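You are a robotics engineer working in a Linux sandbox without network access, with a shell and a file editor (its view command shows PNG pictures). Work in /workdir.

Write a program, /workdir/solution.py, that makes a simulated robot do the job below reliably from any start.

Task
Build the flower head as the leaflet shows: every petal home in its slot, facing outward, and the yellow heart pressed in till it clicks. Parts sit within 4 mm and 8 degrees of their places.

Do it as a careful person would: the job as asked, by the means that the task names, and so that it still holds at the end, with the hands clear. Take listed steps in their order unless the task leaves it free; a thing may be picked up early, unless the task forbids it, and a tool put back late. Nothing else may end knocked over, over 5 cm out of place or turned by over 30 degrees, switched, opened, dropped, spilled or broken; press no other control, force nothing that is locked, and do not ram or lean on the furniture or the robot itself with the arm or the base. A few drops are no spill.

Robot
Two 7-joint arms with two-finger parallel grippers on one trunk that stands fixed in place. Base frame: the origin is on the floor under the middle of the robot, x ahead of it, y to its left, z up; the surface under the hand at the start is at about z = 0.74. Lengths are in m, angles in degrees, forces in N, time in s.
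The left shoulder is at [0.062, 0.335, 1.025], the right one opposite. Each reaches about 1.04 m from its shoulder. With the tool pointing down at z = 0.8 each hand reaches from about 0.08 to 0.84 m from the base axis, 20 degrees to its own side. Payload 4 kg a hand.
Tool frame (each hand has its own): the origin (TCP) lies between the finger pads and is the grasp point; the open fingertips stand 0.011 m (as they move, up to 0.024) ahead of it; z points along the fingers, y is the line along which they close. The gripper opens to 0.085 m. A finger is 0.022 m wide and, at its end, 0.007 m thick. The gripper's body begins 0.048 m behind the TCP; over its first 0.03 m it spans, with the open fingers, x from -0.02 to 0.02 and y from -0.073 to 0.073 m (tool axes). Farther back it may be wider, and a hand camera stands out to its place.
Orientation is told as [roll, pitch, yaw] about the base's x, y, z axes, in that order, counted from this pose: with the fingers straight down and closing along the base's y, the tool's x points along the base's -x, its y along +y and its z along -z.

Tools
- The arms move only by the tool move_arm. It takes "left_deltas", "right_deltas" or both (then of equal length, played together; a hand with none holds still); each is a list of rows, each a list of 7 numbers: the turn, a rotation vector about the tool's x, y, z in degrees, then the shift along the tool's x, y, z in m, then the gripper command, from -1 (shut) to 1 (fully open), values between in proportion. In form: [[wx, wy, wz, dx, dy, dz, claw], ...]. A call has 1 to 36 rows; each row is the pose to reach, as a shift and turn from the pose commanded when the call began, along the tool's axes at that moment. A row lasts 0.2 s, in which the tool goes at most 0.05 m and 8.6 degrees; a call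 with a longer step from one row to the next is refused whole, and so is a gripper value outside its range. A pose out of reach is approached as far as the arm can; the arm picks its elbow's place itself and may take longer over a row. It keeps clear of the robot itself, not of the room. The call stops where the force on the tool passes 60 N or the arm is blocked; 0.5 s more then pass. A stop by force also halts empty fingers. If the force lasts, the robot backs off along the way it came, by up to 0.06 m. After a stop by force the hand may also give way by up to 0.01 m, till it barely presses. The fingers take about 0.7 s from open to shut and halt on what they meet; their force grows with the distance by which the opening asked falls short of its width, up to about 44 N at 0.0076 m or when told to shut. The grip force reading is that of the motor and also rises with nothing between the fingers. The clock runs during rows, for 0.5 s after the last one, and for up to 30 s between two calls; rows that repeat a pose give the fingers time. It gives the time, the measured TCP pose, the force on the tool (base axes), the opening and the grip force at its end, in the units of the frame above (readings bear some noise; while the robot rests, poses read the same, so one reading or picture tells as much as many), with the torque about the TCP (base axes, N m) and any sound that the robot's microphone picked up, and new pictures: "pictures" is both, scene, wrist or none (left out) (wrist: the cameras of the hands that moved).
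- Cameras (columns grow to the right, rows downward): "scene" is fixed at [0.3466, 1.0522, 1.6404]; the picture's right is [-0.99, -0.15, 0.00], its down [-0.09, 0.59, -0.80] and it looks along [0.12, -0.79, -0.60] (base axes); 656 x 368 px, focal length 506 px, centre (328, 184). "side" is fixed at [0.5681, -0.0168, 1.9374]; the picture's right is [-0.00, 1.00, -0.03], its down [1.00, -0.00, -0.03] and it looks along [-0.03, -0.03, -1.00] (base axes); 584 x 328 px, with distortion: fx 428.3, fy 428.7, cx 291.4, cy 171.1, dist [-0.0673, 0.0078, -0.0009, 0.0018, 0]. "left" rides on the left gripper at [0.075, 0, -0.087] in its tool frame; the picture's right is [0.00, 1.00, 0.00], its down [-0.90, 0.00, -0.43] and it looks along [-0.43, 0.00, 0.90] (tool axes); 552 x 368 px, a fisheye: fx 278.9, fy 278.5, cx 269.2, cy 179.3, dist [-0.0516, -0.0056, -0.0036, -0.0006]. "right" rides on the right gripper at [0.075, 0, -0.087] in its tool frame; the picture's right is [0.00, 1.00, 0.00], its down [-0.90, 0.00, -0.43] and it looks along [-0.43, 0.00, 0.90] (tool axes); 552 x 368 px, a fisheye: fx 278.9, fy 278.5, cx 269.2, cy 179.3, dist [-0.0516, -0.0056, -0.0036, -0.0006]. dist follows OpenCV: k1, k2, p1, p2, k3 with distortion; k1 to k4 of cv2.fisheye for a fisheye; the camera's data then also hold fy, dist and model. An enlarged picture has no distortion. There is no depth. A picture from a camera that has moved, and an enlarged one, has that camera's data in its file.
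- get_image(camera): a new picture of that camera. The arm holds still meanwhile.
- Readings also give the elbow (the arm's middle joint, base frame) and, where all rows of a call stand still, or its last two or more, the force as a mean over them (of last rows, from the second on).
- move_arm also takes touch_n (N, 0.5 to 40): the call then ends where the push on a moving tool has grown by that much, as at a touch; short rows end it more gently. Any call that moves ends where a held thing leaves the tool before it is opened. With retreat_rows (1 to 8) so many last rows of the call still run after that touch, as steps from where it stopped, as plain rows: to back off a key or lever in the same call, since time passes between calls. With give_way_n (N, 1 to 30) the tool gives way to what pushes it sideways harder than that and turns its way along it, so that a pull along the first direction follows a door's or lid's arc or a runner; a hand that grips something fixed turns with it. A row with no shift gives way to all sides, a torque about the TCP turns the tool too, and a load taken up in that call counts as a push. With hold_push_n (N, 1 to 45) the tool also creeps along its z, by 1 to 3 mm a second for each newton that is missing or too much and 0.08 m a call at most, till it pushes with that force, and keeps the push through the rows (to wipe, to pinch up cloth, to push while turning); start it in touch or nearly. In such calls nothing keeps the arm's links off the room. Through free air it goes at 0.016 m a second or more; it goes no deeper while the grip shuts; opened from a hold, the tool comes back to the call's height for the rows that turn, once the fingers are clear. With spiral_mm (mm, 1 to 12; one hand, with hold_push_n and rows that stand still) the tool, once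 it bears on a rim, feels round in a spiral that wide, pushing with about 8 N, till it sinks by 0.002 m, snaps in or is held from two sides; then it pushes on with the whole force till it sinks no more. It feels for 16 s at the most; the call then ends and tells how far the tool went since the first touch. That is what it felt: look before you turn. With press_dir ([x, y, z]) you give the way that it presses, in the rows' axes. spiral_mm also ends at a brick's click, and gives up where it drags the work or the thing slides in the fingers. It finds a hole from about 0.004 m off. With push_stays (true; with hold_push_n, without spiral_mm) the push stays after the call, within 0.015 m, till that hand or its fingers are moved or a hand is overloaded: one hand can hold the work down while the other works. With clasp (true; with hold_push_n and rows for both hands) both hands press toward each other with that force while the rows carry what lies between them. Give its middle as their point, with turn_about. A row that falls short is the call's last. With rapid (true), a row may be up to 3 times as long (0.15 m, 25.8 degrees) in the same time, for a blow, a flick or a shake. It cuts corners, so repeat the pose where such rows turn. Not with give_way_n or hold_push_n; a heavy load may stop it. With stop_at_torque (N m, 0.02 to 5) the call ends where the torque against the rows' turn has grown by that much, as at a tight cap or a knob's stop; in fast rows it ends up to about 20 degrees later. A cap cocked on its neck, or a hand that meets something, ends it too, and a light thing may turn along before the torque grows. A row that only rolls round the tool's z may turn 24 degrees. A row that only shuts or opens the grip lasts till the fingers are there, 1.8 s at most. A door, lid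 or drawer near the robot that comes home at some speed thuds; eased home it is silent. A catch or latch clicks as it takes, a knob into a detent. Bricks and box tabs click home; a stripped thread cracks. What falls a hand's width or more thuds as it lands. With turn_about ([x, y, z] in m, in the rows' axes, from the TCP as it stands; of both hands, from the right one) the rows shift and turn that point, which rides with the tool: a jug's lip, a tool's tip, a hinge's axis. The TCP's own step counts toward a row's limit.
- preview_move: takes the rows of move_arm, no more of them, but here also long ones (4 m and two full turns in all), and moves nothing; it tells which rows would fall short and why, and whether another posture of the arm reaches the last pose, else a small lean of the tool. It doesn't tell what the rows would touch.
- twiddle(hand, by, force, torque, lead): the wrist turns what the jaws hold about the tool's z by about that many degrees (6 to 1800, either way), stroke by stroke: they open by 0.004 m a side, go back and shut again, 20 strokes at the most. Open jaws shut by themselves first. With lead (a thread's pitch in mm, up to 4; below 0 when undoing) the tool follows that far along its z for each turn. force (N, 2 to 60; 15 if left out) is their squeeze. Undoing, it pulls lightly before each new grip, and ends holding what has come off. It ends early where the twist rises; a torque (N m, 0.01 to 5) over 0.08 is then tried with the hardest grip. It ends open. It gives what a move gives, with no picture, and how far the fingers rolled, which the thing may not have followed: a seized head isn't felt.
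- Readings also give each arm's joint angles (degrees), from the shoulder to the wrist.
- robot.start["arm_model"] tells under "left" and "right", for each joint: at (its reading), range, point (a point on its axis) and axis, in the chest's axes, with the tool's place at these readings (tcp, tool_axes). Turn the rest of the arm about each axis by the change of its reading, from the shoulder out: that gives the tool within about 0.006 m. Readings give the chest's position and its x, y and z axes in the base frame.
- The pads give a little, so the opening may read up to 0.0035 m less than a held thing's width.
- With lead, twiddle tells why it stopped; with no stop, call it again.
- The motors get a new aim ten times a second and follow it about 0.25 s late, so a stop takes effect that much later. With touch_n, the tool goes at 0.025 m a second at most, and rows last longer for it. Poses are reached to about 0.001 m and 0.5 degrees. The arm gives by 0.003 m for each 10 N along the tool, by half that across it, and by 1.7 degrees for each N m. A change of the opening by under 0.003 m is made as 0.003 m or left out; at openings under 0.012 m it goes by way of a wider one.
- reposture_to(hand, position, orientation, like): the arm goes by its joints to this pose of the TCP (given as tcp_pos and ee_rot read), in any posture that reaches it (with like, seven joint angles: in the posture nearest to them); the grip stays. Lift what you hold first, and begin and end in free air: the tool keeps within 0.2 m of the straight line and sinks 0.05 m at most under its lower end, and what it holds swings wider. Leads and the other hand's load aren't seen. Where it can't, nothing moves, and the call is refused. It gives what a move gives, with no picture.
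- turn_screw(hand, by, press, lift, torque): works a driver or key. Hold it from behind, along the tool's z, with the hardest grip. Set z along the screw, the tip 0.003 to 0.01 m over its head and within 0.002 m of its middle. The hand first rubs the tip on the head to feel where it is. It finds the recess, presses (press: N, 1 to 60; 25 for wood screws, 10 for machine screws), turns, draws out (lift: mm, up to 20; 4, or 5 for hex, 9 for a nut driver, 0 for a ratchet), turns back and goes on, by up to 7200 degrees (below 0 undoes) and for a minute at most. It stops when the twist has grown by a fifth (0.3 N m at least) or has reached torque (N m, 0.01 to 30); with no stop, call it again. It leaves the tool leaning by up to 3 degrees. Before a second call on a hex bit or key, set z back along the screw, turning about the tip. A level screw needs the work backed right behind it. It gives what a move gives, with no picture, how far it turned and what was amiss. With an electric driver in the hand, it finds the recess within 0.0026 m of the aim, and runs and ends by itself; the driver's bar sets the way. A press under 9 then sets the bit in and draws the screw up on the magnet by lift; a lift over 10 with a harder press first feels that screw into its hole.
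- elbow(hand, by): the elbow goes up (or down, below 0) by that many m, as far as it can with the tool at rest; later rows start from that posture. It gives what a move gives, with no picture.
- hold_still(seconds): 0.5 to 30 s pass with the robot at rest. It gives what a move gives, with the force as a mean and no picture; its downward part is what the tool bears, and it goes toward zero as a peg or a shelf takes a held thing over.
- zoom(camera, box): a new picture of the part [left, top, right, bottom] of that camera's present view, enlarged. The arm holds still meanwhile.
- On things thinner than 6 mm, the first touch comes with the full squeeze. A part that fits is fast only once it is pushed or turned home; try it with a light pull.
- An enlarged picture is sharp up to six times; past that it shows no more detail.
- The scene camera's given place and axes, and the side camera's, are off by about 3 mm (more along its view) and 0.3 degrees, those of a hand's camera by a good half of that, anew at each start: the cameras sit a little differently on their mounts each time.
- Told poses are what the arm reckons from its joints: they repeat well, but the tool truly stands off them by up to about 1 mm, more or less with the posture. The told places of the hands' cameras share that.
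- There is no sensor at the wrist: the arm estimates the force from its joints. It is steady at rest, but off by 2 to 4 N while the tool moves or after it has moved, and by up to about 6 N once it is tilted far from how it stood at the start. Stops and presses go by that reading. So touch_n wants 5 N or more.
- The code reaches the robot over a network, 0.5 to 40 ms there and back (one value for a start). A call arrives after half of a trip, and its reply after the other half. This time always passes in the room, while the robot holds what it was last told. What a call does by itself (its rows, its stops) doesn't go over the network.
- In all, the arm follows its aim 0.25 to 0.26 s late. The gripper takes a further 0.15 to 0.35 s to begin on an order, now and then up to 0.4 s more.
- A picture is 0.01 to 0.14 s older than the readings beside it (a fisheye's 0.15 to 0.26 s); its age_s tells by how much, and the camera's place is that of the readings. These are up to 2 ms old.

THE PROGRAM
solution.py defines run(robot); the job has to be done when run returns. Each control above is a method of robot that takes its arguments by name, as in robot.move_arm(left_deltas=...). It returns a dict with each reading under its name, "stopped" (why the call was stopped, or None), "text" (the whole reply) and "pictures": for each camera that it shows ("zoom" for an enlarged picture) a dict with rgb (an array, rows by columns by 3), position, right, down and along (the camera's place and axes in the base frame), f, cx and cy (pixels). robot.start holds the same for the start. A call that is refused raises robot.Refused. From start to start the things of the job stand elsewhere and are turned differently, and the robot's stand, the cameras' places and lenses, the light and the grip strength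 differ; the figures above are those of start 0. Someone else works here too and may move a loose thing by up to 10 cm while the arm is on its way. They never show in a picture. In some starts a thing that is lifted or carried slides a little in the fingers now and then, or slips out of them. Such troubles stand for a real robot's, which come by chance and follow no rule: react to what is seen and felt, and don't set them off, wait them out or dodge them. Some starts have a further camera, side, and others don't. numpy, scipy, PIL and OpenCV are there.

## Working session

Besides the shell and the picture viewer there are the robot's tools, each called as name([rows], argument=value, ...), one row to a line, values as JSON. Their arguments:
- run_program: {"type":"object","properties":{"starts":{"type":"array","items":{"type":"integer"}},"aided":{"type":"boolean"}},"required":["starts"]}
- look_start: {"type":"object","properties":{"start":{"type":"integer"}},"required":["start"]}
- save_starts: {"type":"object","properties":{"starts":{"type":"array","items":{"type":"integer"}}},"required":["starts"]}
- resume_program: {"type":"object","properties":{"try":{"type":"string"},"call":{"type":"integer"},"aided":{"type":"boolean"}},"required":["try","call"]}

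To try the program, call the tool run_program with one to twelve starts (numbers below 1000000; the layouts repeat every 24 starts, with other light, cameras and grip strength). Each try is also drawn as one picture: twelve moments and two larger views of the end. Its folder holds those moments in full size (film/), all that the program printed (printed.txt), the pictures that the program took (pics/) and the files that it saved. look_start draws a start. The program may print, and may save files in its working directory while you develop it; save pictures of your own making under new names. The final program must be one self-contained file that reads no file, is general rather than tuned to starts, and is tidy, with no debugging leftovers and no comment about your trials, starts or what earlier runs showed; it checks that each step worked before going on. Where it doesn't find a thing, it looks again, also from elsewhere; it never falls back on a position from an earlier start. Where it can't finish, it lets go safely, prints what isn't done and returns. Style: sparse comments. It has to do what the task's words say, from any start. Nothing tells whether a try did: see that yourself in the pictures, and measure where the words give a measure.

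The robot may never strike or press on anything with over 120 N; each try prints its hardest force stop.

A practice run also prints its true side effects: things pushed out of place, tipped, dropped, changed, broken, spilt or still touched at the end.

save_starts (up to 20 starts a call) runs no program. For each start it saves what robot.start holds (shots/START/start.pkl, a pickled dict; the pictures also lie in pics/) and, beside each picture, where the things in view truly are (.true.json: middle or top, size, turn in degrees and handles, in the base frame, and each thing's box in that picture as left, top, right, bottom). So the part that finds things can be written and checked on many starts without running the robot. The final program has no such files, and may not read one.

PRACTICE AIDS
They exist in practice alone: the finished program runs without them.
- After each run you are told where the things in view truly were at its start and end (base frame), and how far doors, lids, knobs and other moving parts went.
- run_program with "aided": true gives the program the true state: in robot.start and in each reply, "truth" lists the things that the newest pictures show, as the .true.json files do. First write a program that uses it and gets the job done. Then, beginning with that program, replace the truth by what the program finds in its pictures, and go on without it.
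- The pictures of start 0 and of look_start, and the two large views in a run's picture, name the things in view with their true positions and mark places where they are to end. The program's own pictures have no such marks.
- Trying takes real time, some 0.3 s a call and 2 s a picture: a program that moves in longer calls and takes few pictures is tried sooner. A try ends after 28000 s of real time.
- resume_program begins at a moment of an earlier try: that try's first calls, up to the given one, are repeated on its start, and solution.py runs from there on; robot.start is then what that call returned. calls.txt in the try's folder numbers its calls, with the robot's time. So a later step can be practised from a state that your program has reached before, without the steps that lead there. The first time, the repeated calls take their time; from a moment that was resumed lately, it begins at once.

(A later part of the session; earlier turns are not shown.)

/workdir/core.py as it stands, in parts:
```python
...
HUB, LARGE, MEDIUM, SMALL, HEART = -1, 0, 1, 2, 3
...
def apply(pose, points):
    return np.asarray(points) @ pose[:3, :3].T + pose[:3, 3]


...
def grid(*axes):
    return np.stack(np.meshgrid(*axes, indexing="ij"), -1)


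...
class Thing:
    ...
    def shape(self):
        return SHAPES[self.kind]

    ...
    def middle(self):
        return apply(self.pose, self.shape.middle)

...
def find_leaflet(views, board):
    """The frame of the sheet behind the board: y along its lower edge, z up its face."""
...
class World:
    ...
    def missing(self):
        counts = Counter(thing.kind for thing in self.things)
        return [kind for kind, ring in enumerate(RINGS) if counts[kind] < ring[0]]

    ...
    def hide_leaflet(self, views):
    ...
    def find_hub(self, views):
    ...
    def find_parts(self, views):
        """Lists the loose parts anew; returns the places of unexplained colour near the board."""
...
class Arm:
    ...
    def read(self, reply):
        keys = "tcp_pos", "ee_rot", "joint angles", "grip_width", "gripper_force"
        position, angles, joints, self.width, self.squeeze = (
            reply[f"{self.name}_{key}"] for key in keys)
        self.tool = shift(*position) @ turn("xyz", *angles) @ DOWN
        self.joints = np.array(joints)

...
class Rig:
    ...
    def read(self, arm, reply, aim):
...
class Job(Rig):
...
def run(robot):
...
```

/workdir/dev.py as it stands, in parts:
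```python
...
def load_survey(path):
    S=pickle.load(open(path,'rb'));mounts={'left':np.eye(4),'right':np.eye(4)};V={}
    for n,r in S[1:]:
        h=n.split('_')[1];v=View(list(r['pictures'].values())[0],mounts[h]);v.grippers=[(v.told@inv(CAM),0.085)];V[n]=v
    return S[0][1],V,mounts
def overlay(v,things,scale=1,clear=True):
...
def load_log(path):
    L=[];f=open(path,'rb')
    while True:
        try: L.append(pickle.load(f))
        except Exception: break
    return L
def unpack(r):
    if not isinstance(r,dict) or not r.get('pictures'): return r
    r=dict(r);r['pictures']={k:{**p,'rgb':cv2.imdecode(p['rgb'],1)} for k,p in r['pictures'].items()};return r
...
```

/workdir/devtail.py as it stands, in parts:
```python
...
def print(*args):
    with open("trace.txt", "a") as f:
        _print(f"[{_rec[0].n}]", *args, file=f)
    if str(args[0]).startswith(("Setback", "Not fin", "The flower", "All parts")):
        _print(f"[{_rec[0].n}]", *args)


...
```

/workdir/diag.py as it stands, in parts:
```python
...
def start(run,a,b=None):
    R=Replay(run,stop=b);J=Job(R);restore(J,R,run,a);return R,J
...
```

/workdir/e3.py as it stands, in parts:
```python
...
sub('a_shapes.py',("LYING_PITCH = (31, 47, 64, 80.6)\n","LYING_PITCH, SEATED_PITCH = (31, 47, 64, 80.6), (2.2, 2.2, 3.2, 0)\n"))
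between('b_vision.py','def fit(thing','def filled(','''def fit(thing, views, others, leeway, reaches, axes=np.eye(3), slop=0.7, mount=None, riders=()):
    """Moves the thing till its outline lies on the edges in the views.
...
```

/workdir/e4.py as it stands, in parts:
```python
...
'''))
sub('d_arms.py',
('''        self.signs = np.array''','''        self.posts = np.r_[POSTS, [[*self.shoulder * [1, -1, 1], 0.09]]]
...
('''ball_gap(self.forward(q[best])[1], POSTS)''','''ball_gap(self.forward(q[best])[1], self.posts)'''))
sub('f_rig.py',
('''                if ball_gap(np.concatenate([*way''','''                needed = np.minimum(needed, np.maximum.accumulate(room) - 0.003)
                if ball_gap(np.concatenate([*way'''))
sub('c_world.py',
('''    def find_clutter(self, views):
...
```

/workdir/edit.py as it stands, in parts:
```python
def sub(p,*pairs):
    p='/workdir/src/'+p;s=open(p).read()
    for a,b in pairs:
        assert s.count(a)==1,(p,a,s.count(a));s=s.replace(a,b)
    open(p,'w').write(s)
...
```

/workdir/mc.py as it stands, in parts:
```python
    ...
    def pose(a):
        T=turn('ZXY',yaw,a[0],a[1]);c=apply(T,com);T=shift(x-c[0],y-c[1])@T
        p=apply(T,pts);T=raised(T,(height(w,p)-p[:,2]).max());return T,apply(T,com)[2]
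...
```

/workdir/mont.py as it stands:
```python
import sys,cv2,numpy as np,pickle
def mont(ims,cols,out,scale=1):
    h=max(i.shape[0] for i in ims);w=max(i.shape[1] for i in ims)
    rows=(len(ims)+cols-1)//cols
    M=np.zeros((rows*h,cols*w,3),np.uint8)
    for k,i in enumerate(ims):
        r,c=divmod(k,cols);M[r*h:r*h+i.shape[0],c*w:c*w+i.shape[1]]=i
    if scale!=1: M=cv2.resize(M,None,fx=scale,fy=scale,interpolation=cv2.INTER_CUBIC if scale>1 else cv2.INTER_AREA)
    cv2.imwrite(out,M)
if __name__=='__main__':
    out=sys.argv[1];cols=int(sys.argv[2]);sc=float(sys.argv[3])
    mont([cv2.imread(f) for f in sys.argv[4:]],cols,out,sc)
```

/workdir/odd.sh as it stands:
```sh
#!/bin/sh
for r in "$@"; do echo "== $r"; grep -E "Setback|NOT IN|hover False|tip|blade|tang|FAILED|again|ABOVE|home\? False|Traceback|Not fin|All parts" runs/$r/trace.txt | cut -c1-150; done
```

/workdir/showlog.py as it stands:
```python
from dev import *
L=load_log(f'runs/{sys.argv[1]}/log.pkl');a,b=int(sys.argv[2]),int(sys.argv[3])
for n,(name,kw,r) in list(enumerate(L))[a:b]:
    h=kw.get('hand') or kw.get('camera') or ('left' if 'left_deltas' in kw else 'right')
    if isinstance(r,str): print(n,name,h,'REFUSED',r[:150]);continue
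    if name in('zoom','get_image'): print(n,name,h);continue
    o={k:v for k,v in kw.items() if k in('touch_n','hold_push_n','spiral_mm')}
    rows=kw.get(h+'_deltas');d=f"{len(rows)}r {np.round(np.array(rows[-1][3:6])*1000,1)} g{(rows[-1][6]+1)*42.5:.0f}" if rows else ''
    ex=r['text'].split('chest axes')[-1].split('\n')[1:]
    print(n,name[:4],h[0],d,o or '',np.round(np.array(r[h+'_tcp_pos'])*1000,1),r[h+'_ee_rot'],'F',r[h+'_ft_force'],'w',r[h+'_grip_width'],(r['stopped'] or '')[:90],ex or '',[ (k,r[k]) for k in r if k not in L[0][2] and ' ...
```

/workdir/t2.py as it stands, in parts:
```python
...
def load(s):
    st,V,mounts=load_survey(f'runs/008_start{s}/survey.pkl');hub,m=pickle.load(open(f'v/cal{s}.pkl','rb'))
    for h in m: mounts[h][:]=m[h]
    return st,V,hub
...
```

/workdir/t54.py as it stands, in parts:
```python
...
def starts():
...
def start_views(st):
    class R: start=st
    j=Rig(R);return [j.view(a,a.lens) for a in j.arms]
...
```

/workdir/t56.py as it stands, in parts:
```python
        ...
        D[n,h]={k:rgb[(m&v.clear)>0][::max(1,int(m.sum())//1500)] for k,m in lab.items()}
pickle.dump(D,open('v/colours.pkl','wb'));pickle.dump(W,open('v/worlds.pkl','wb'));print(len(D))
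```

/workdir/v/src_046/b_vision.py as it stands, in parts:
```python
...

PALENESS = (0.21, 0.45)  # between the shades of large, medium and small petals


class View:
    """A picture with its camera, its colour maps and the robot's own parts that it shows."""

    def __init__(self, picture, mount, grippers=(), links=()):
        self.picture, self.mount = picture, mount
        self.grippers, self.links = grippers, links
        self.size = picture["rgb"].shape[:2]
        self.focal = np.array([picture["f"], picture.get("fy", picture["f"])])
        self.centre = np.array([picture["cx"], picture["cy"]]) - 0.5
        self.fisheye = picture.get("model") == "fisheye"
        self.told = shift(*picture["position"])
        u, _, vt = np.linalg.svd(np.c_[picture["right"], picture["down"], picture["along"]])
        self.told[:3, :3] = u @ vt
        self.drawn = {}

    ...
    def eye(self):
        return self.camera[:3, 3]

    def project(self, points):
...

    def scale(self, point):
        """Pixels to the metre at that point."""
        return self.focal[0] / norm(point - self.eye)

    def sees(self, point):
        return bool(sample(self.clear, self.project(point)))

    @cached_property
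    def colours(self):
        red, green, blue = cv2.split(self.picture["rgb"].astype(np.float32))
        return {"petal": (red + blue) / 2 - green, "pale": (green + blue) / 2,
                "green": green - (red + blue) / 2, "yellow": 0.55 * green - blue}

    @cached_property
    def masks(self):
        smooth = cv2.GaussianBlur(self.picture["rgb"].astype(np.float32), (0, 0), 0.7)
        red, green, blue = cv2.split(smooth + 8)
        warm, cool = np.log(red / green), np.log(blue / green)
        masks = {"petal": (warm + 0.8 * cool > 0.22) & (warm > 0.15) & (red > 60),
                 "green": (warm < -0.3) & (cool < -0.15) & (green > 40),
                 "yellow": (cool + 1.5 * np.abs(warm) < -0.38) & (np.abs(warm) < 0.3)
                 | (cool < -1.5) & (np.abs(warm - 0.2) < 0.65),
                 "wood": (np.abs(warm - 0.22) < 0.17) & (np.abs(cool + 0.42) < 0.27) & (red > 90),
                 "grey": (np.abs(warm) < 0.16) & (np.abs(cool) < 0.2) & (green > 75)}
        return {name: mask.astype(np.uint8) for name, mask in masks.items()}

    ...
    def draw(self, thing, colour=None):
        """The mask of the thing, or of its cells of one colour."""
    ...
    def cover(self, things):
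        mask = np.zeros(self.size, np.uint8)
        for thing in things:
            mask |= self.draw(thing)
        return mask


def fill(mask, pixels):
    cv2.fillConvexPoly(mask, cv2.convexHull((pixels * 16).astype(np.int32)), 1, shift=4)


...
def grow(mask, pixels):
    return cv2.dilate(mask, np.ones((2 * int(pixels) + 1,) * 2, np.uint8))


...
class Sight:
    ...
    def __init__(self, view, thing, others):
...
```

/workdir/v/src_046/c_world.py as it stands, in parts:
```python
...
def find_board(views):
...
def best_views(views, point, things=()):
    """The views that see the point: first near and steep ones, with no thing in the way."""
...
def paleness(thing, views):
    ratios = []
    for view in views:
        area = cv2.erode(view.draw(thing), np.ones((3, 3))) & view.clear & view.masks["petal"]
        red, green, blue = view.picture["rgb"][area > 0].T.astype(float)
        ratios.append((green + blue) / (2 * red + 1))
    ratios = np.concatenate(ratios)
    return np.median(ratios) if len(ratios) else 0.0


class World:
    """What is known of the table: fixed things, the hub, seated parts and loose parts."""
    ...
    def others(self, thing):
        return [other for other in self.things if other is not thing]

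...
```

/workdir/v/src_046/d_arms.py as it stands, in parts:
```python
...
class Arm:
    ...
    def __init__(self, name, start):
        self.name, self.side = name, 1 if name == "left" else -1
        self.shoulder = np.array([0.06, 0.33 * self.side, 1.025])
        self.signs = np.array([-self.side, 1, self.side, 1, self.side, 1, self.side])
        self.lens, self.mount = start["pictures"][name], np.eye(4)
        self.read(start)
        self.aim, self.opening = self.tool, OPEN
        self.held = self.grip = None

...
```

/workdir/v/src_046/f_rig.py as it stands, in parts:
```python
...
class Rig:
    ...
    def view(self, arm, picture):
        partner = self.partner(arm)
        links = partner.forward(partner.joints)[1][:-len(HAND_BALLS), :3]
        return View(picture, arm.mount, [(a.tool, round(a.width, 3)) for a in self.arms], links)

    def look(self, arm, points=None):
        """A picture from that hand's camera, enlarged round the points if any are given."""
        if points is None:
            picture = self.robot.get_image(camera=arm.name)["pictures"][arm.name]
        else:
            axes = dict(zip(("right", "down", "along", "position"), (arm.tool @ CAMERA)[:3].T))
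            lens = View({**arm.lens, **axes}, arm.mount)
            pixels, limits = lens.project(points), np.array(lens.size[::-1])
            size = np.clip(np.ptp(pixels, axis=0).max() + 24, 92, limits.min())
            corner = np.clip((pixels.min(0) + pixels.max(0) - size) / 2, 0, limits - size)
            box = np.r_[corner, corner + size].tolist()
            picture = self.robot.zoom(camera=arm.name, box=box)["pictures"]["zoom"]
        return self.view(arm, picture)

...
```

View /workdir/v/a.png

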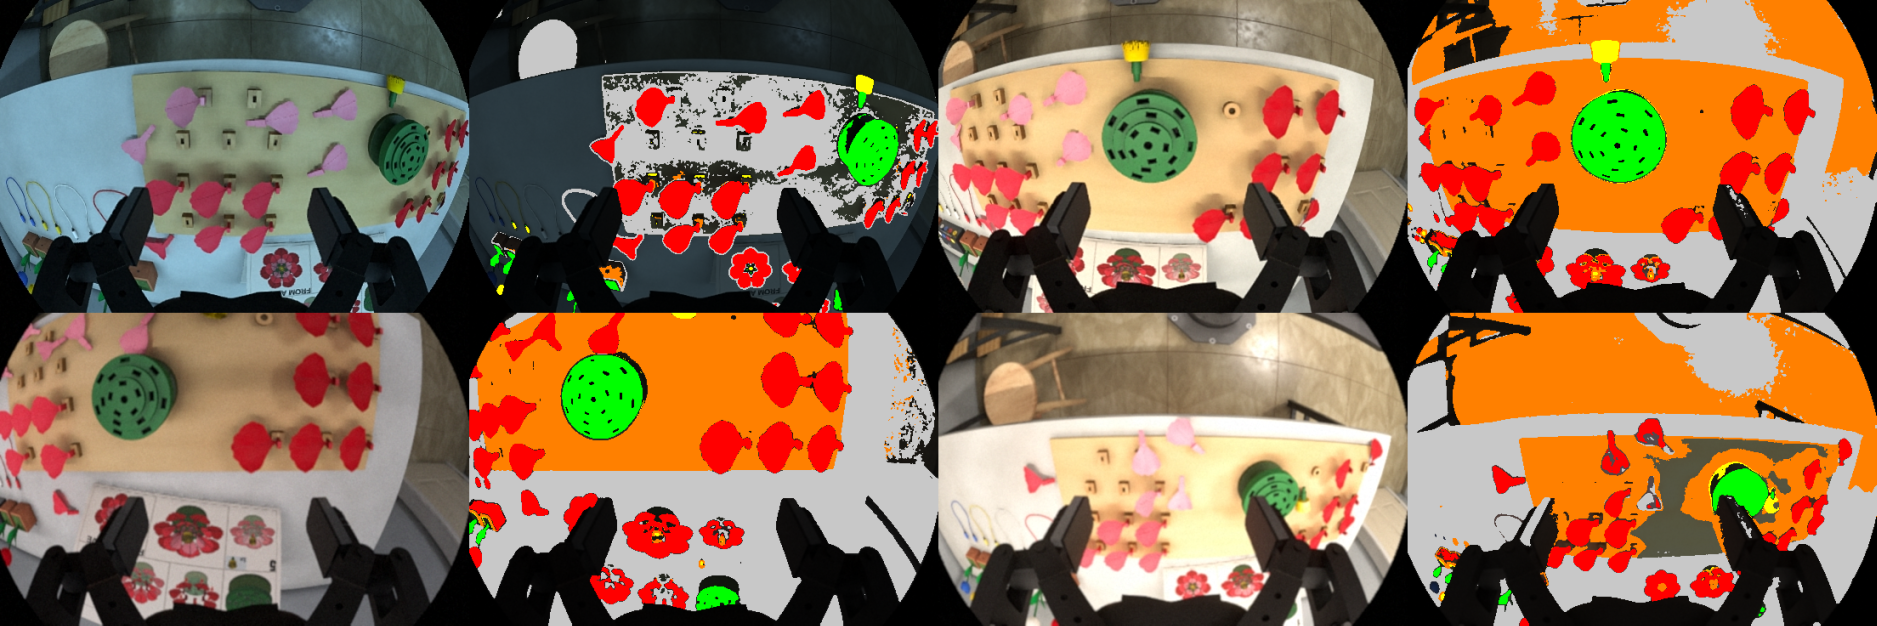

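```bash
cd /workdir; cp -r src v/src_047; cat > e1.py <<'E'
from edit import *
sub('b_vision.py',
('''PALENESS = (0.21, 0.45)  # between the shades of large, medium and small petals

''','''PALENESS = (0.22, 0.49)  # between the shades of large, medium and small petals
GLARE = 227  # from this level on a colour may be clipped


def white_balance(rgb):
    """Gains that take the colour cast off the lightest things in view: table and leaflet."""
    pixels = cv2.GaussianBlur(rgb, (0, 0), 2).reshape(-1, 3)
    white = np.median(pixels[pixels[:, 2] >= np.percentile(pixels[:, 2], 95)], 0)
    return (white[1] / white).astype(np.float32)

'''),
('''    def __init__(self, picture, mount, grippers=(), links=()):
        self.picture, self.mount = picture, mount
''','''    def __init__(self, picture, mount, gains, grippers=(), links=()):
        self.picture, self.mount, self.gains = picture, mount, gains
'''),
('''        red, green, blue = cv2.split(self.picture["rgb"].astype(np.float32))
        return {"petal": (red''','''        red, green, blue = cv2.split(self.picture["rgb"] * self.gains)
        return {"petal": (red'''),
('''    @cached_property
    def masks(self):
        smooth = cv2.GaussianBlur(self.picture["rgb"].astype(np.float32), (0, 0), 0.7)
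        red, green, blue = cv2.split(smooth + 8)
        warm, cool = np.log(red / green), np.log(blue / green)
        masks = {"petal": (warm + 0.8 * cool > 0.22) & (warm > 0.15) & (red > 60),
''','''    def channels(self):
        """Red, green and blue without grain and cast, and where they are washed out."""
        smooth = cv2.GaussianBlur(self.picture["rgb"].astype(np.float32), (0, 0), 0.7)
        glare = smooth[..., :2].max(2) > GLARE
        return *cv2.split(np.where(glare[..., None], smooth, smooth * self.gains)), glare

    @cached_property
    def masks(self):
        red, green, blue, glare = self.channels()
        warm, cool = np.log((red + 8) / (green + 8)), np.log((blue + 8) / (green + 8))
        masks = {"petal": (warm + 0.8 * cool > 0.22) & (warm > 0.15) & (red > 52)
                 | glare & (warm + cool > 0.07) & (cool > 0.02),
'''),
('(cool < -0.15) & (green > 40)','(cool < -0.15) & (green > 32)'),
('''(np.abs(cool + 0.42) < 0.27) & (red > 90),
                 "grey": (np.abs(warm) < 0.16) & (np.abs(cool) < 0.2) & (green > 75)}
''','''(np.abs(cool + 0.42) < 0.27) & (red > 82)
                 | glare & (np.abs(warm) < 0.15) & (np.abs(cool + 0.25) < 0.125),
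                 "grey": (np.abs(warm) < 0.16) & (np.abs(cool - 0.04) < 0.165) & (green > 67)}
'''),
('''    @cached_property
    def shades(self):
        """The kind of part that each pixel's colour points to; the petals grow paler inward."""
        red, green, blue = cv2.split(cv2.GaussianBlur(self.picture["rgb"], (0, 0), 0.7) + 0.5)
        kinds = np.digitize((green + blue) / (2 * red), PALENESS) * self.masks["petal"]
''','''    @cached_property
    def paleness(self):
        red, green, blue, _ = self.channels()
        return (green + blue) / (2 * red + 1 + 8 * (red - 245).clip(0))

    @cached_property
    def shades(self):
        """The kind of part that each pixel's colour points to; the petals grow paler inward."""
        kinds = np.digitize(self.paleness, PALENESS) * self.masks["petal"]
'''))
sub('c_world.py',('''        red, green, blue = view.picture["rgb"][area > 0].T.astype(float)
        ratios.append((green + blue) / (2 * red + 1))
''','''        ratios.append(view.paleness[area > 0])
'''))
sub('d_arms.py',('''        self.lens, self.mount = start["pictures"][name], np.eye(4)
''','''        self.lens, self.mount = start["pictures"][name], np.eye(4)
        self.gains = white_balance(self.lens["rgb"])
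'''))
sub('f_rig.py',('''        return View(picture, arm.mount, [(a.tool, round(a.width, 3)) for a in self.arms], links)
''','''        grippers = [(each.tool, round(each.width, 3)) for each in self.arms]
        return View(picture, arm.mount, arm.gains, grippers, links)
'''),('View({**arm.lens, **axes}, arm.mount)','View({**arm.lens, **axes}, arm.mount, arm.gains)'))
E
python e1.py; cat > t60.py <<'E'
from t54 import *
W=pickle.load(open('v/worlds.pkl','rb'))
PAIRS=(('large','petal'),('medium','petal'),('small','petal'),('yellow','yellow'),('green','green'),('wood','wood'),('table','grey'),('table','petal'),('table','wood'),('wood','petal'),('wood','yellow'),('wood','grey'),('yellow','wood'),('large','P'),('medium','P'),('small','P'),('large','S'),('medium','S'),('small','S'))
R={p:[] for p in PAIRS};G=[];E=[]
for n,st in starts():
    w=W[n%24];V=start_views(st)
    b=find_board(V);E.append((999 if b is None else round(norm(b[:2,3]-w.board[:2,3])*1000),n))
    for h,v in zip('lr',V):
        lab={};G.append((np.abs(np.log(v.gains)).max().round(2),n,h,v.gains))
        er=lambda m,k:cv2.erode(m,np.ones((2*k+1,)*2,np.uint8))
        for k,name in enumerate(('large','medium','small')):
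            lab[name]=er(v.cover([t for t in w.loose if t.kind==k]),2)&(1-grow(v.cover([t for t in w.things if t.kind!=k]),1))
        ht=[t for t in w.loose if t.kind==HEART]
        lab['yellow']=er(v.draw(ht[0],'yellow'),2)&(1-grow(v.cover(w.others(ht[0])),1)) if ht else lab['small']*0
        lab['green']=er(v.draw(w.hub),3)&(1-grow(v.cover(w.loose),1))
        def poly(P):
            m=np.zeros(v.size,np.uint8);px=v.project(P)
            for i,j in product(range(P.shape[0]-1),range(P.shape[1]-1)):fill(m,px[i:i+2,j:j+2].reshape(4,2))
            return m
        bd=lambda x0,x1,y0,y1,z:poly(apply(w.board,grid(np.linspace(x0,x1,9),np.linspace(y0,y1,15),[z])[:,:,0]))
        free=1-grow(v.cover(w.things),4)
        lab['wood']=bd(-.172,.172,-.432,.432,0)&free
        lab['table']=(bd(-.18,.17,.46,.50,-.009)|bd(-.18,-.05,-.55,-.46,-.009))&free
        for k,want in PAIRS:
            m=(lab[k]&v.clear)>0
            if m.sum()>30:R[k,want].append((round(float(np.median(v.paleness[m]) if want=='P' else (v.shades[m]==('large','medium','small').index(k)).mean() if want=='S' else v.masks[want][m].mean()),2),f'{n}{h}'))
for p,r in R.items():
    r.sort();print(p,np.percentile([x[0] for x in r],[0,1,5,50,95,99,100]),r[:3],r[-3:])
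print(sorted(G,key=lambda g:g[0])[-8:]);print(sorted(E)[-25:])
E
python t60.py
```

```text
('large', 'petal') [0.92  0.958 0.99  1.    1.    1.    1.   ] [(0.92, '39r'), (0.95, '1041r'), (0.95, '1089r')] [(1.0, '81l'), (1.0, '83l'), (1.0, '83r')]
('medium', 'petal') [0.99 1.   1.   1.   1.   1.   1.  ] [(0.99, '1031r'), (1.0, '0l'), (1.0, '0r')] [(1.0, '81r'), (1.0, '83l'), (1.0, '83r')]
('small', 'petal') [0.53  0.938 0.978 1.    1.    1.    1.   ] [(0.53, '1013r'), (0.88, '1076l'), (0.91, '75l')] [(1.0, '81r'), (1.0, '83l'), (1.0, '83r')]
('yellow', 'yellow') [0.55  0.761 0.907 0.99  1.    1.    1.   ] [(0.55, '1000l'), (0.73, '1107r'), (0.73, '75l')] [(1.0, '80r'), (1.0, '81l'), (1.0, '83l')]
('green', 'green') [0.68  0.708 0.74  0.86  0.95  0.97  0.98 ] [(0.68, '1114r'), (0.69, '58r'), (0.69, '74r')] [(0.97, '54l'), (0.98, '73l'), (0.98, '74l')]
('wood', 'wood') [0.76  0.978 0.99  1.    1.    1.    1.   ] [(0.76, '1013r'), (0.79, '1037l'), (0.95, '1013l')] [(1.0, '81r'), (1.0, '83l'), (1.0, '83r')]
('table', 'grey') [0.95  0.988 0.998 1.    1.    1.    1.   ] [(0.95, '23l'), (0.98, '1013r'), (0.98, '1061r')] [(1.0, '81r'), (1.0, '83l'), (1.0, '83r')]
('table', 'petal') [0.   0.   0.   0.   0.   0.   0.01] [(0.0, '0l'), (0.0, '0r'), (0.0, '1000l')] [(0.0, '83l'), (0.0, '83r'), (0.01, '23l')]
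('table', 'wood') [0.   0.   0.   0.   0.   0.01 0.02] [(0.0, '0l'), (0.0, '1000l'), (0.0, '1000r')] [(0.01, '72r'), (0.02, '1013r'), (0.02, '1061r')]
('wood', 'petal') [0. 0. 0. 0. 0. 0. 0.] [(0.0, '0l'), (0.0, '0r'), (0.0, '1000l')] [(0.0, '81r'), (0.0, '83l'), (0.0, '83r')]
('wood', 'yellow') [0. 0. 0. 0. 0. 0. 0.] [(0.0, '0l'), (0.0, '0r'), (0.0, '1000l')] [(0.0, '81r'), (0.0, '83l'), (0.0, '83r')]
('wood', 'grey') [0.   0.   0.   0.   0.   0.   0.24] [(0.0, '0l'), (0.0, '0r'), (0.0, '1000l')] [(0.02, '61l'), (0.21, '1037l'), (0.24, '1013r')]
('yellow', 'wood') [0.    0.    0.    0.    0.07  0.143 0.5  ] [(0.0, '0r'), (0.0, '1002l'), (0.0, '1002r')] [(0.23, '75l'), (0.25, '1107r'), (0.5, '1000l')]
('large', 'P') [0.15 0.15 0.16 0.18 0.22 0.24 0.27] [(0.15, '1013l'), (0.15, '1019l'), (0.15, '1030l')] [(0.25, '1054r'), (0.26, '1045r'), (0.27, '39r')]
('medium', 'P') [0.23  0.24  0.25  0.29  0.403 0.472 0.5  ] [(0.23, '1058r'), (0.23, '1074r'), (0.23, '1096r')] [(0.48, '44l'), (0.49, '1107l'), (0.5, '58l')]
('small', 'P') [0.5   0.55  0.57  0.63  0.732 0.812 0.84 ] [(0.5, '1058r'), (0.55, '1011r'), (0.55, '1030l')] [(0.82, '45l'), (0.84, '1007l'), (0.84, '1013r')]
('large', 'S') [0.26 0.72 0.82 0.99 1.   1.   1.  ] [(0.26, '1054r'), (0.58, '1107l'), (0.66, '1107r')] [(1.0, '79l'), (1.0, '79r'), (1.0, '83l')]
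('medium', 'S') [0.56  0.682 0.92  1.    1.    1.    1.   ] [(0.56, '58l'), (0.62, '1107l'), (0.64, '1058r')] [(1.0, '80l'), (1.0, '81l'), (1.0, '83r')]
('small', 'S') [0.46  0.795 0.89  0.99  1.    1.    1.   ] [(0.46, '1013r'), (0.61, '1058r'), (0.66, '1076l')] [(1.0, '79r'), (1.0, '81r'), (1.0, '83r')]
[(np.float32(0.11), 1058, 'r', array([0.917, 1.   , 1.116], dtype=float32)), (np.float32(0.11), 6, 'r', array([0.948, 1.   , 1.115], dtype=float32)), (np.float32(0.11), 35, 'l', array([0.926, 1.   , 1.112], dtype=float32)), (np.float32(0.11), 49, 'l', array([0.922, 1.   , 1.117], dtype=float32)), (np.float32(0.11), 12, 'l', array([0.898, 1.   , 1.071], dtype=float32)), (np.float32(0.11), 23, 'r', array([0.939, 1.   , 1.111], dtype=float32)), (np.float32(0.12), 1058, 'l', array([0.913, 1.   , 1.124], dtype=float32)), (np.float32(0.29), 1118, 'r', array([1.341, 1.   , 0.894], dtype=float32))]
[(7, 1024), (7, 1033), (7, 1034), (7, 1043), (7, 1116), (8, 17), (8, 59), (8, 79), (8, 1005), (8, 1017), (8, 1031), (8, 1074), (8, 1091), (8, 1096), (9, 1049), (9, 1066), (9, 1092), (10, 80), (10, 1007), (11, 1008), (11, 1009), (11, 1037), (11, 1044), (12, 1038), (12, 1048)]
```

```bash
cd /workdir; sed -i "s/View(list(r\['pictures'\].values())\[0\],mounts\[h\])/View(list(r['pictures'].values())[0],mounts[h],np.ones(3,np.float32))/" dev.py; cat > t61.py <<'E'
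from t43 import *
from multiprocessing import Pool
W=pickle.load(open('v/worlds.pkl','rb'))
def views_from_log(run,last=42):
    L=load_log(f'runs/{run}/log.pkl');st=unpack(L[0][2])
    class R: start=st
    j=Job(R);V=[j.view(a,a.lens) for a in j.arms]
    for n,(name,kw,r) in enumerate(L[1:],1):
        if isinstance(r,str):continue
        if name=='zoom':break
        if name=='get_image':
            arm=j.arms[kw['camera']=='right'];V.append(j.view(arm,unpack(r)['pictures'][arm.name]))
        else:
            for a in j.arms:a.read(r)
    return j,V
def one(run):
    j,V=views_from_log(run);w=j.world;ref=W[int(run.split('start')[1])%24]
    w.board=find_board(V);w.leaflet=find_leaflet(V,w.board);w.hide_leaflet(V);ok=w.find_hub(V);u=w.find_parts(V)
    bad=[(t.kind,(t.middle*1000).round().tolist()) for t in w.loose if min([norm(t.middle-o.middle) for o in ref.loose if o.kind==t.kind])>0.008]
    return f"{run} board {norm(w.board[:2,3]-ref.board[:2,3])*1000:.0f} leaflet {None if w.leaflet is None else round(norm(w.leaflet[:2,3]-ref.leaflet[:2,3])*1000)} hub {ok} n {len(w.loose)} missing {w.missing()} odd {bad} unexplained {len(u)}"
if __name__=='__main__':
    with Pool(3) as p:
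        for s in p.imap(one,sys.argv[1:]):print(s,flush=True)
E
nproc; time python t61.py 047_start61 035_start58 035_start75 036_start72 046_start44 034_start59 034_start57 038_start23 047_start63 046_start39 047_start45 035_start80
```

```text
2
047_start61 board 1 leaflet 2 hub True n 19 missing [] odd [] unexplained 0
035_start58 board 1 leaflet 2 hub True n 19 missing [] odd [] unexplained 0
035_start75 board 1 leaflet 1 hub True n 19 missing [] odd [] unexplained 1
036_start72 board 0 leaflet 1 hub True n 19 missing [] odd [] unexplained 0
046_start44 board 0 leaflet 1 hub True n 19 missing [] odd [] unexplained 0
034_start59 board 0 leaflet 1 hub True n 19 missing [] odd [(0, [401.0, 453.0, 755.0])] unexplained 0
034_start57 board 1 leaflet 3 hub True n 19 missing [] odd [] unexplained 0
038_start23 board 0 leaflet 2 hub True n 19 missing [] odd [] unexplained 0
047_start63 board 1 leaflet 2 hub True n 19 missing [0] odd [(1, [325.0, 544.0, 761.0])] unexplained 0
046_start39 board 2 leaflet 3 hub True n 19 missing [] odd [] unexplained 0
047_start45 board 2 leaflet 2 hub True n 19 missing [] odd [] unexplained 1
035_start80 board 0 leaflet 3 hub True n 19 missing [] odd [] unexplained 0
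real	3m18.824s
user	6m7.943s
sys	0m2.173s
```

```bash
cd /workdir; head -8 runs/047_start63/trace.txt | cut -c1-700; ./odd.sh 047_start63 | cut -c1-300; head -3 runs/034_start59/printed.txt | cut -c1-600; python showlog.py 047_start63 528 545 | cut -c1-200
```

```text
[64] unexplained [] missing []
[64] found {0: 7, 1: 6, 3: 1, 2: 5} [(3, [316.0, 192.0, 764.0], [110.0, -0.0, 79.0]), (0, [713.0, 409.0, 754.0], [12.0, -1.0, 33.0]), (2, [299.0, -181.0, 756.0], [-175.0, 1.0, 71.0]), (2, [290.0, -313.0, 756.0], [128.0, -2.0, 67.0]), (0, [272.0, 541.0, 754.0], [1.0, -35.0, 25.0]), (2, [381.0, -34.0, 757.0], [-30.0, -0.0, 62.0]), (2, [298.0, 10.0, 755.0], [-160.0, 1.0, 71.0]), (2, [288.0, -100.0, 755.0], [-163.0, 1.0, 75.0])]
[64] PICK left heart False head 105 0 26 [0.  0.  4.5] 2.9 False
[92] laid
[92] PICK right small petal False block 90 0 19 [1.5 0.  1.5] 5.1 False
[121] laid
[121] PICK left large petal False block 40 0 7 [-6.   0.   1.5] 2.8 True
[138] hover True 0.94 124.0 [-1.3  0.1 -1.1  1.1  0.1  0.7]
== 047_start63
[525] hover False 0.0 35.0 [0. 0. 0. 0. 0. 0.]
[531] hover False 0.1 80.0 [0. 0. 0. 0. 0. 0.]
[536] Setback: the right hand didn't arrive: it fell short.
[540] Setback: the right hand didn't arrive: it fell short.
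[64] unexplained [array([ 785., -495.,  785.])] missing []
[64] found {0: 7, 1: 6, 3: 1, 2: 5} [(3, [489.0, 183.0, 763.0], [89.0, 0.0, 79.0]), (0, [348.0, 455.0, 754.0], [-4.0, -28.0, 28.0]), (2, [470.0, -69.0, 757.0], [77.0, 0.0, 61.0]), (2, [362.0, -101.0, 757.0], [75.0, 0.0, 61.0]), (2, [449.0, -236.0, 759.0], [-6.0, -31.0, 59.0]), (2, [326.0, -389.0, 750.0], [-37.0, 12.0, 56.0]), (2, [436.0, -385.0, 757.0], [-107.0, -1.0, 67.0])]
[64] PICK right small petal False block 75 0 14 [0.  0.  1.5] 4.5 False
528 zoom right
529 repo l   [ 419.6  351.2 1027.9] [0.0, -42.0, -80.0] F [-1.6, -0.9, -1.2] w 0.0848   
530 move l 2r [-0.  0. -0.] g85  [ 419.7  351.2 1027.9] [-0.1, -41.9, -80.0] F [-1.5, -0.8, -1.3] w 0.0848   
531 zoom left
532 repo l   [ 250.8  560.2 1079.8] [0.1, 0.1, -140.1] F [1.2, 0.4, 0.6] w 0.0848   
533 move l 2r [0. 0. 0.] g85  [ 250.7  560.1 1079.8] [0.1, 0.1, -140.1] F [1.4, 0.4, 0.6] w 0.0848   
534 repo r   [507.4 473.7 999.7] [0.2, 54.1, -90.0] F [0.3, 0.8, 0.8] w 0.0127   
535 move r 5r [-110.7   -0.    80.4] g0  [507.  473.6 863.3] [0.2, 54.0, -90.0] F [-1.2, 0.9, 1.1] w 0.0127   
536 move r 3r [-48.5   0.   35.3] g0  [506.9 481.4 826.2] [0.7, 55.6, -89.6] F [-1.4, 8.3, 16.7] w 0.0132   
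537 move r 4r [102.6   0.  -74.5] g0  [508.3 473.3 930.8] [0.3, 54.1, -89.9] F [0.0, 2.8, 1.1] w 0.0127   
538 repo r   [507.  473.7 930. ] [0.2, 54.0, -90.0] F [-0.4, 2.1, 1.5] w 0.0127   
539 move r 3r [-54.    0.   39.3] g0  [507.1 474.1 863.4] [0.2, 54.1, -90.0] F [0.0, 2.5, 0.9] w 0.0127   
540 move r 3r [-48.5   0.   35.3] g0  [507.8 478.7 816.6] [0.9, 54.9, -89.5] F [-0.2, 8.1, 11.2] w 0.0127   
541 move r 4r [102.6   0.  -74.5] g0  [507.2 474.2 929.9] [0.3, 54.1, -89.9] F [0.3, 0.9, 1.0] w 0.0127   
542 repo r   [507.5 473.8 930.3] [0.2, 54.1, -90.0] F [-0.9, 2.1, 0.4] w 0.0127   
543 move r 3r [-54.    0.   39.3] g0  [507.1 473.  862.8] [0.2, 54.1, -90.0] F [-0.1, 1.9, 1.1] w 0.0127   
544 move r 3r [-48.5   0.   35.3] g0  [507.5 473.9 804.9] [0.1, 54.0, -90.1] F [0.7, 1.8, 3.5] w 0.0127   
```

```bash
cd /workdir; sed -n '/def guesses/,/def in_slot/p' src/c_world.py; cat > t62.py <<'E'
from t61 import *
run=sys.argv[1]
j,V=views_from_log(run);w=j.world;ref=W[int(run.split('start')[1])%24]
w.board=find_board(V);w.leaflet=find_leaflet(V,w.board);w.hide_leaflet(V);ok=w.find_hub(V)
fp=World.fit_part
def f(s,t,views,*a):
    r=fp(s,t,views,*a)
    if norm(t.middle[:2]-[float(sys.argv[2]),float(sys.argv[3])])<0.06:print(t.kind,len(views),round(r,2),round(paleness(t,views),2),(t.middle*1000).round(),Rotation.from_matrix(t.pose[:3,:3]).as_euler('ZXY',degrees=True).round())
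    return r
World.fit_part=f
w.find_parts(V)
ims=[]
p=np.array([float(sys.argv[2]),float(sys.argv[3]),.76])
for v in best_views(V,p)[:4]:
    im=overlay(v,[t for t in w.loose if norm(t.middle-p)<.07],4);c=(v.project(p)*4).astype(int);im=cv2.copyMakeBorder(im,200,200,200,200,0);ims.append(im[c[1]:c[1]+400,c[0]:c[0]+400])
cv2.imwrite('v/a.png',np.hstack(ims))
E
python t62.py 047_start63 .32 .544
```

```text
    def guesses(self, views, seed, kinds, known, unusual):
        """The likeliest poses of a part whose middle lies near the seed."""
        step = np.array([3, 3, 4]) * MM
        base = float(self.floor(seed))
        levels = [base] if seed[2] < BOARD_Z + 0.075 else np.arange(-0.045, 0, 0.012) + seed[2]
        low = np.r_[seed[:2] - 36 * step[:2], levels[0] - 2 * step[2]]
        space = low + grid(np.arange(73), np.arange(73), np.arange(40)) * step
        strides = np.array([73 * 40, 40, 1])
        colours = {colour for kind in kinds for colour, _, _ in SHAPES[kind].probes}
        fields = {colour: agreement(views, self.evidence(views, colour, known, kinds), space)
                  for colour in colours}
        nudges = grid(np.arange(-6, 7, 2), np.arange(-6, 7, 2), [0]).reshape(-1, 3)
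        bearings = np.c_[np.tile(seed[:2], (24, 1)), np.arange(24) * 15]
        found = []
        for kind, level in product(kinds, levels):
            for attitude in attitudes(kind, unusual):
                pose = shift(z=level) @ resting(kind, attitude)
                scores = 0
                for colour, points, weight in SHAPES[kind].probes:
                    cells = np.rint((placed(bearings, apply(pose, points)) - low) / step) @ strides
                    cells = cells.astype(int)[:, None] + (nudges @ strides)[:, None]
                    scores = scores + weight * fields[colour].take(cells, mode="clip").mean(2)
                best = scores.max(1)
                peaks = np.flatnonzero((best >= np.roll(best, 1)) & (best >= np.roll(best, -1)))
                for n in peaks[np.argsort(-best[peaks])[:2]]:
                    x, y = seed[:2] + (nudges[scores[n].argmax()] * step)[:2]
                    found.append((best[n], Thing(kind, shift(x, y) @ turn("z", 15 * n) @ pose)))
        return [thing for _, thing in sorted(found, key=lambda entry: -entry[0])]

    def in_slot(self, thing):
2 4 0.33 0.18 [326. 550. 751.] [  4. -19.  66.]
2 4 0.32 0.18 [329. 554. 747.] [ 20. -11.  77.]
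2 4 0.37 0.17 [325. 538. 769.] [-13. -25.  51.]
1 4 0.63 0.17 [325. 544. 761.] [ -1. -31.  40.]
1 4 0.64 0.17 [325. 544. 761.] [ -1. -31.  40.]
1 4 0.62 0.17 [325. 544. 761.] [  0. -31.  41.]
2 4 0.29 0.18 [320. 550. 755.] [148.  17.  69.]
2 4 0.27 0.17 [326. 541. 766.] [-101.  -13.   27.]
2 4 0.27 0.18 [328. 560. 750.] [-150.   10. -148.]
2 4 0.26 0.18 [322. 556. 745.] [ -35.   11. -155.]
1 4 0.24 0.17 [325. 554. 756.] [-117.   -7.  173.]
2 4 0.34 0.18 [325. 554. 747.] [ 11. -16.  67.]
2 4 0.35 0.18 [327. 549. 753.] [  3. -21.  64.]
1 4 0.63 0.17 [325. 544. 761.] [ -1. -31.  40.]
1 4 0.61 0.17 [325. 545. 760.] [  1. -31.  42.]
1 4 0.23 0.18 [323. 546. 744.] [-179.   -5. -159.]
1 6 0.57 0.18 [325. 544. 761.] [ -1. -32.  39.]
```

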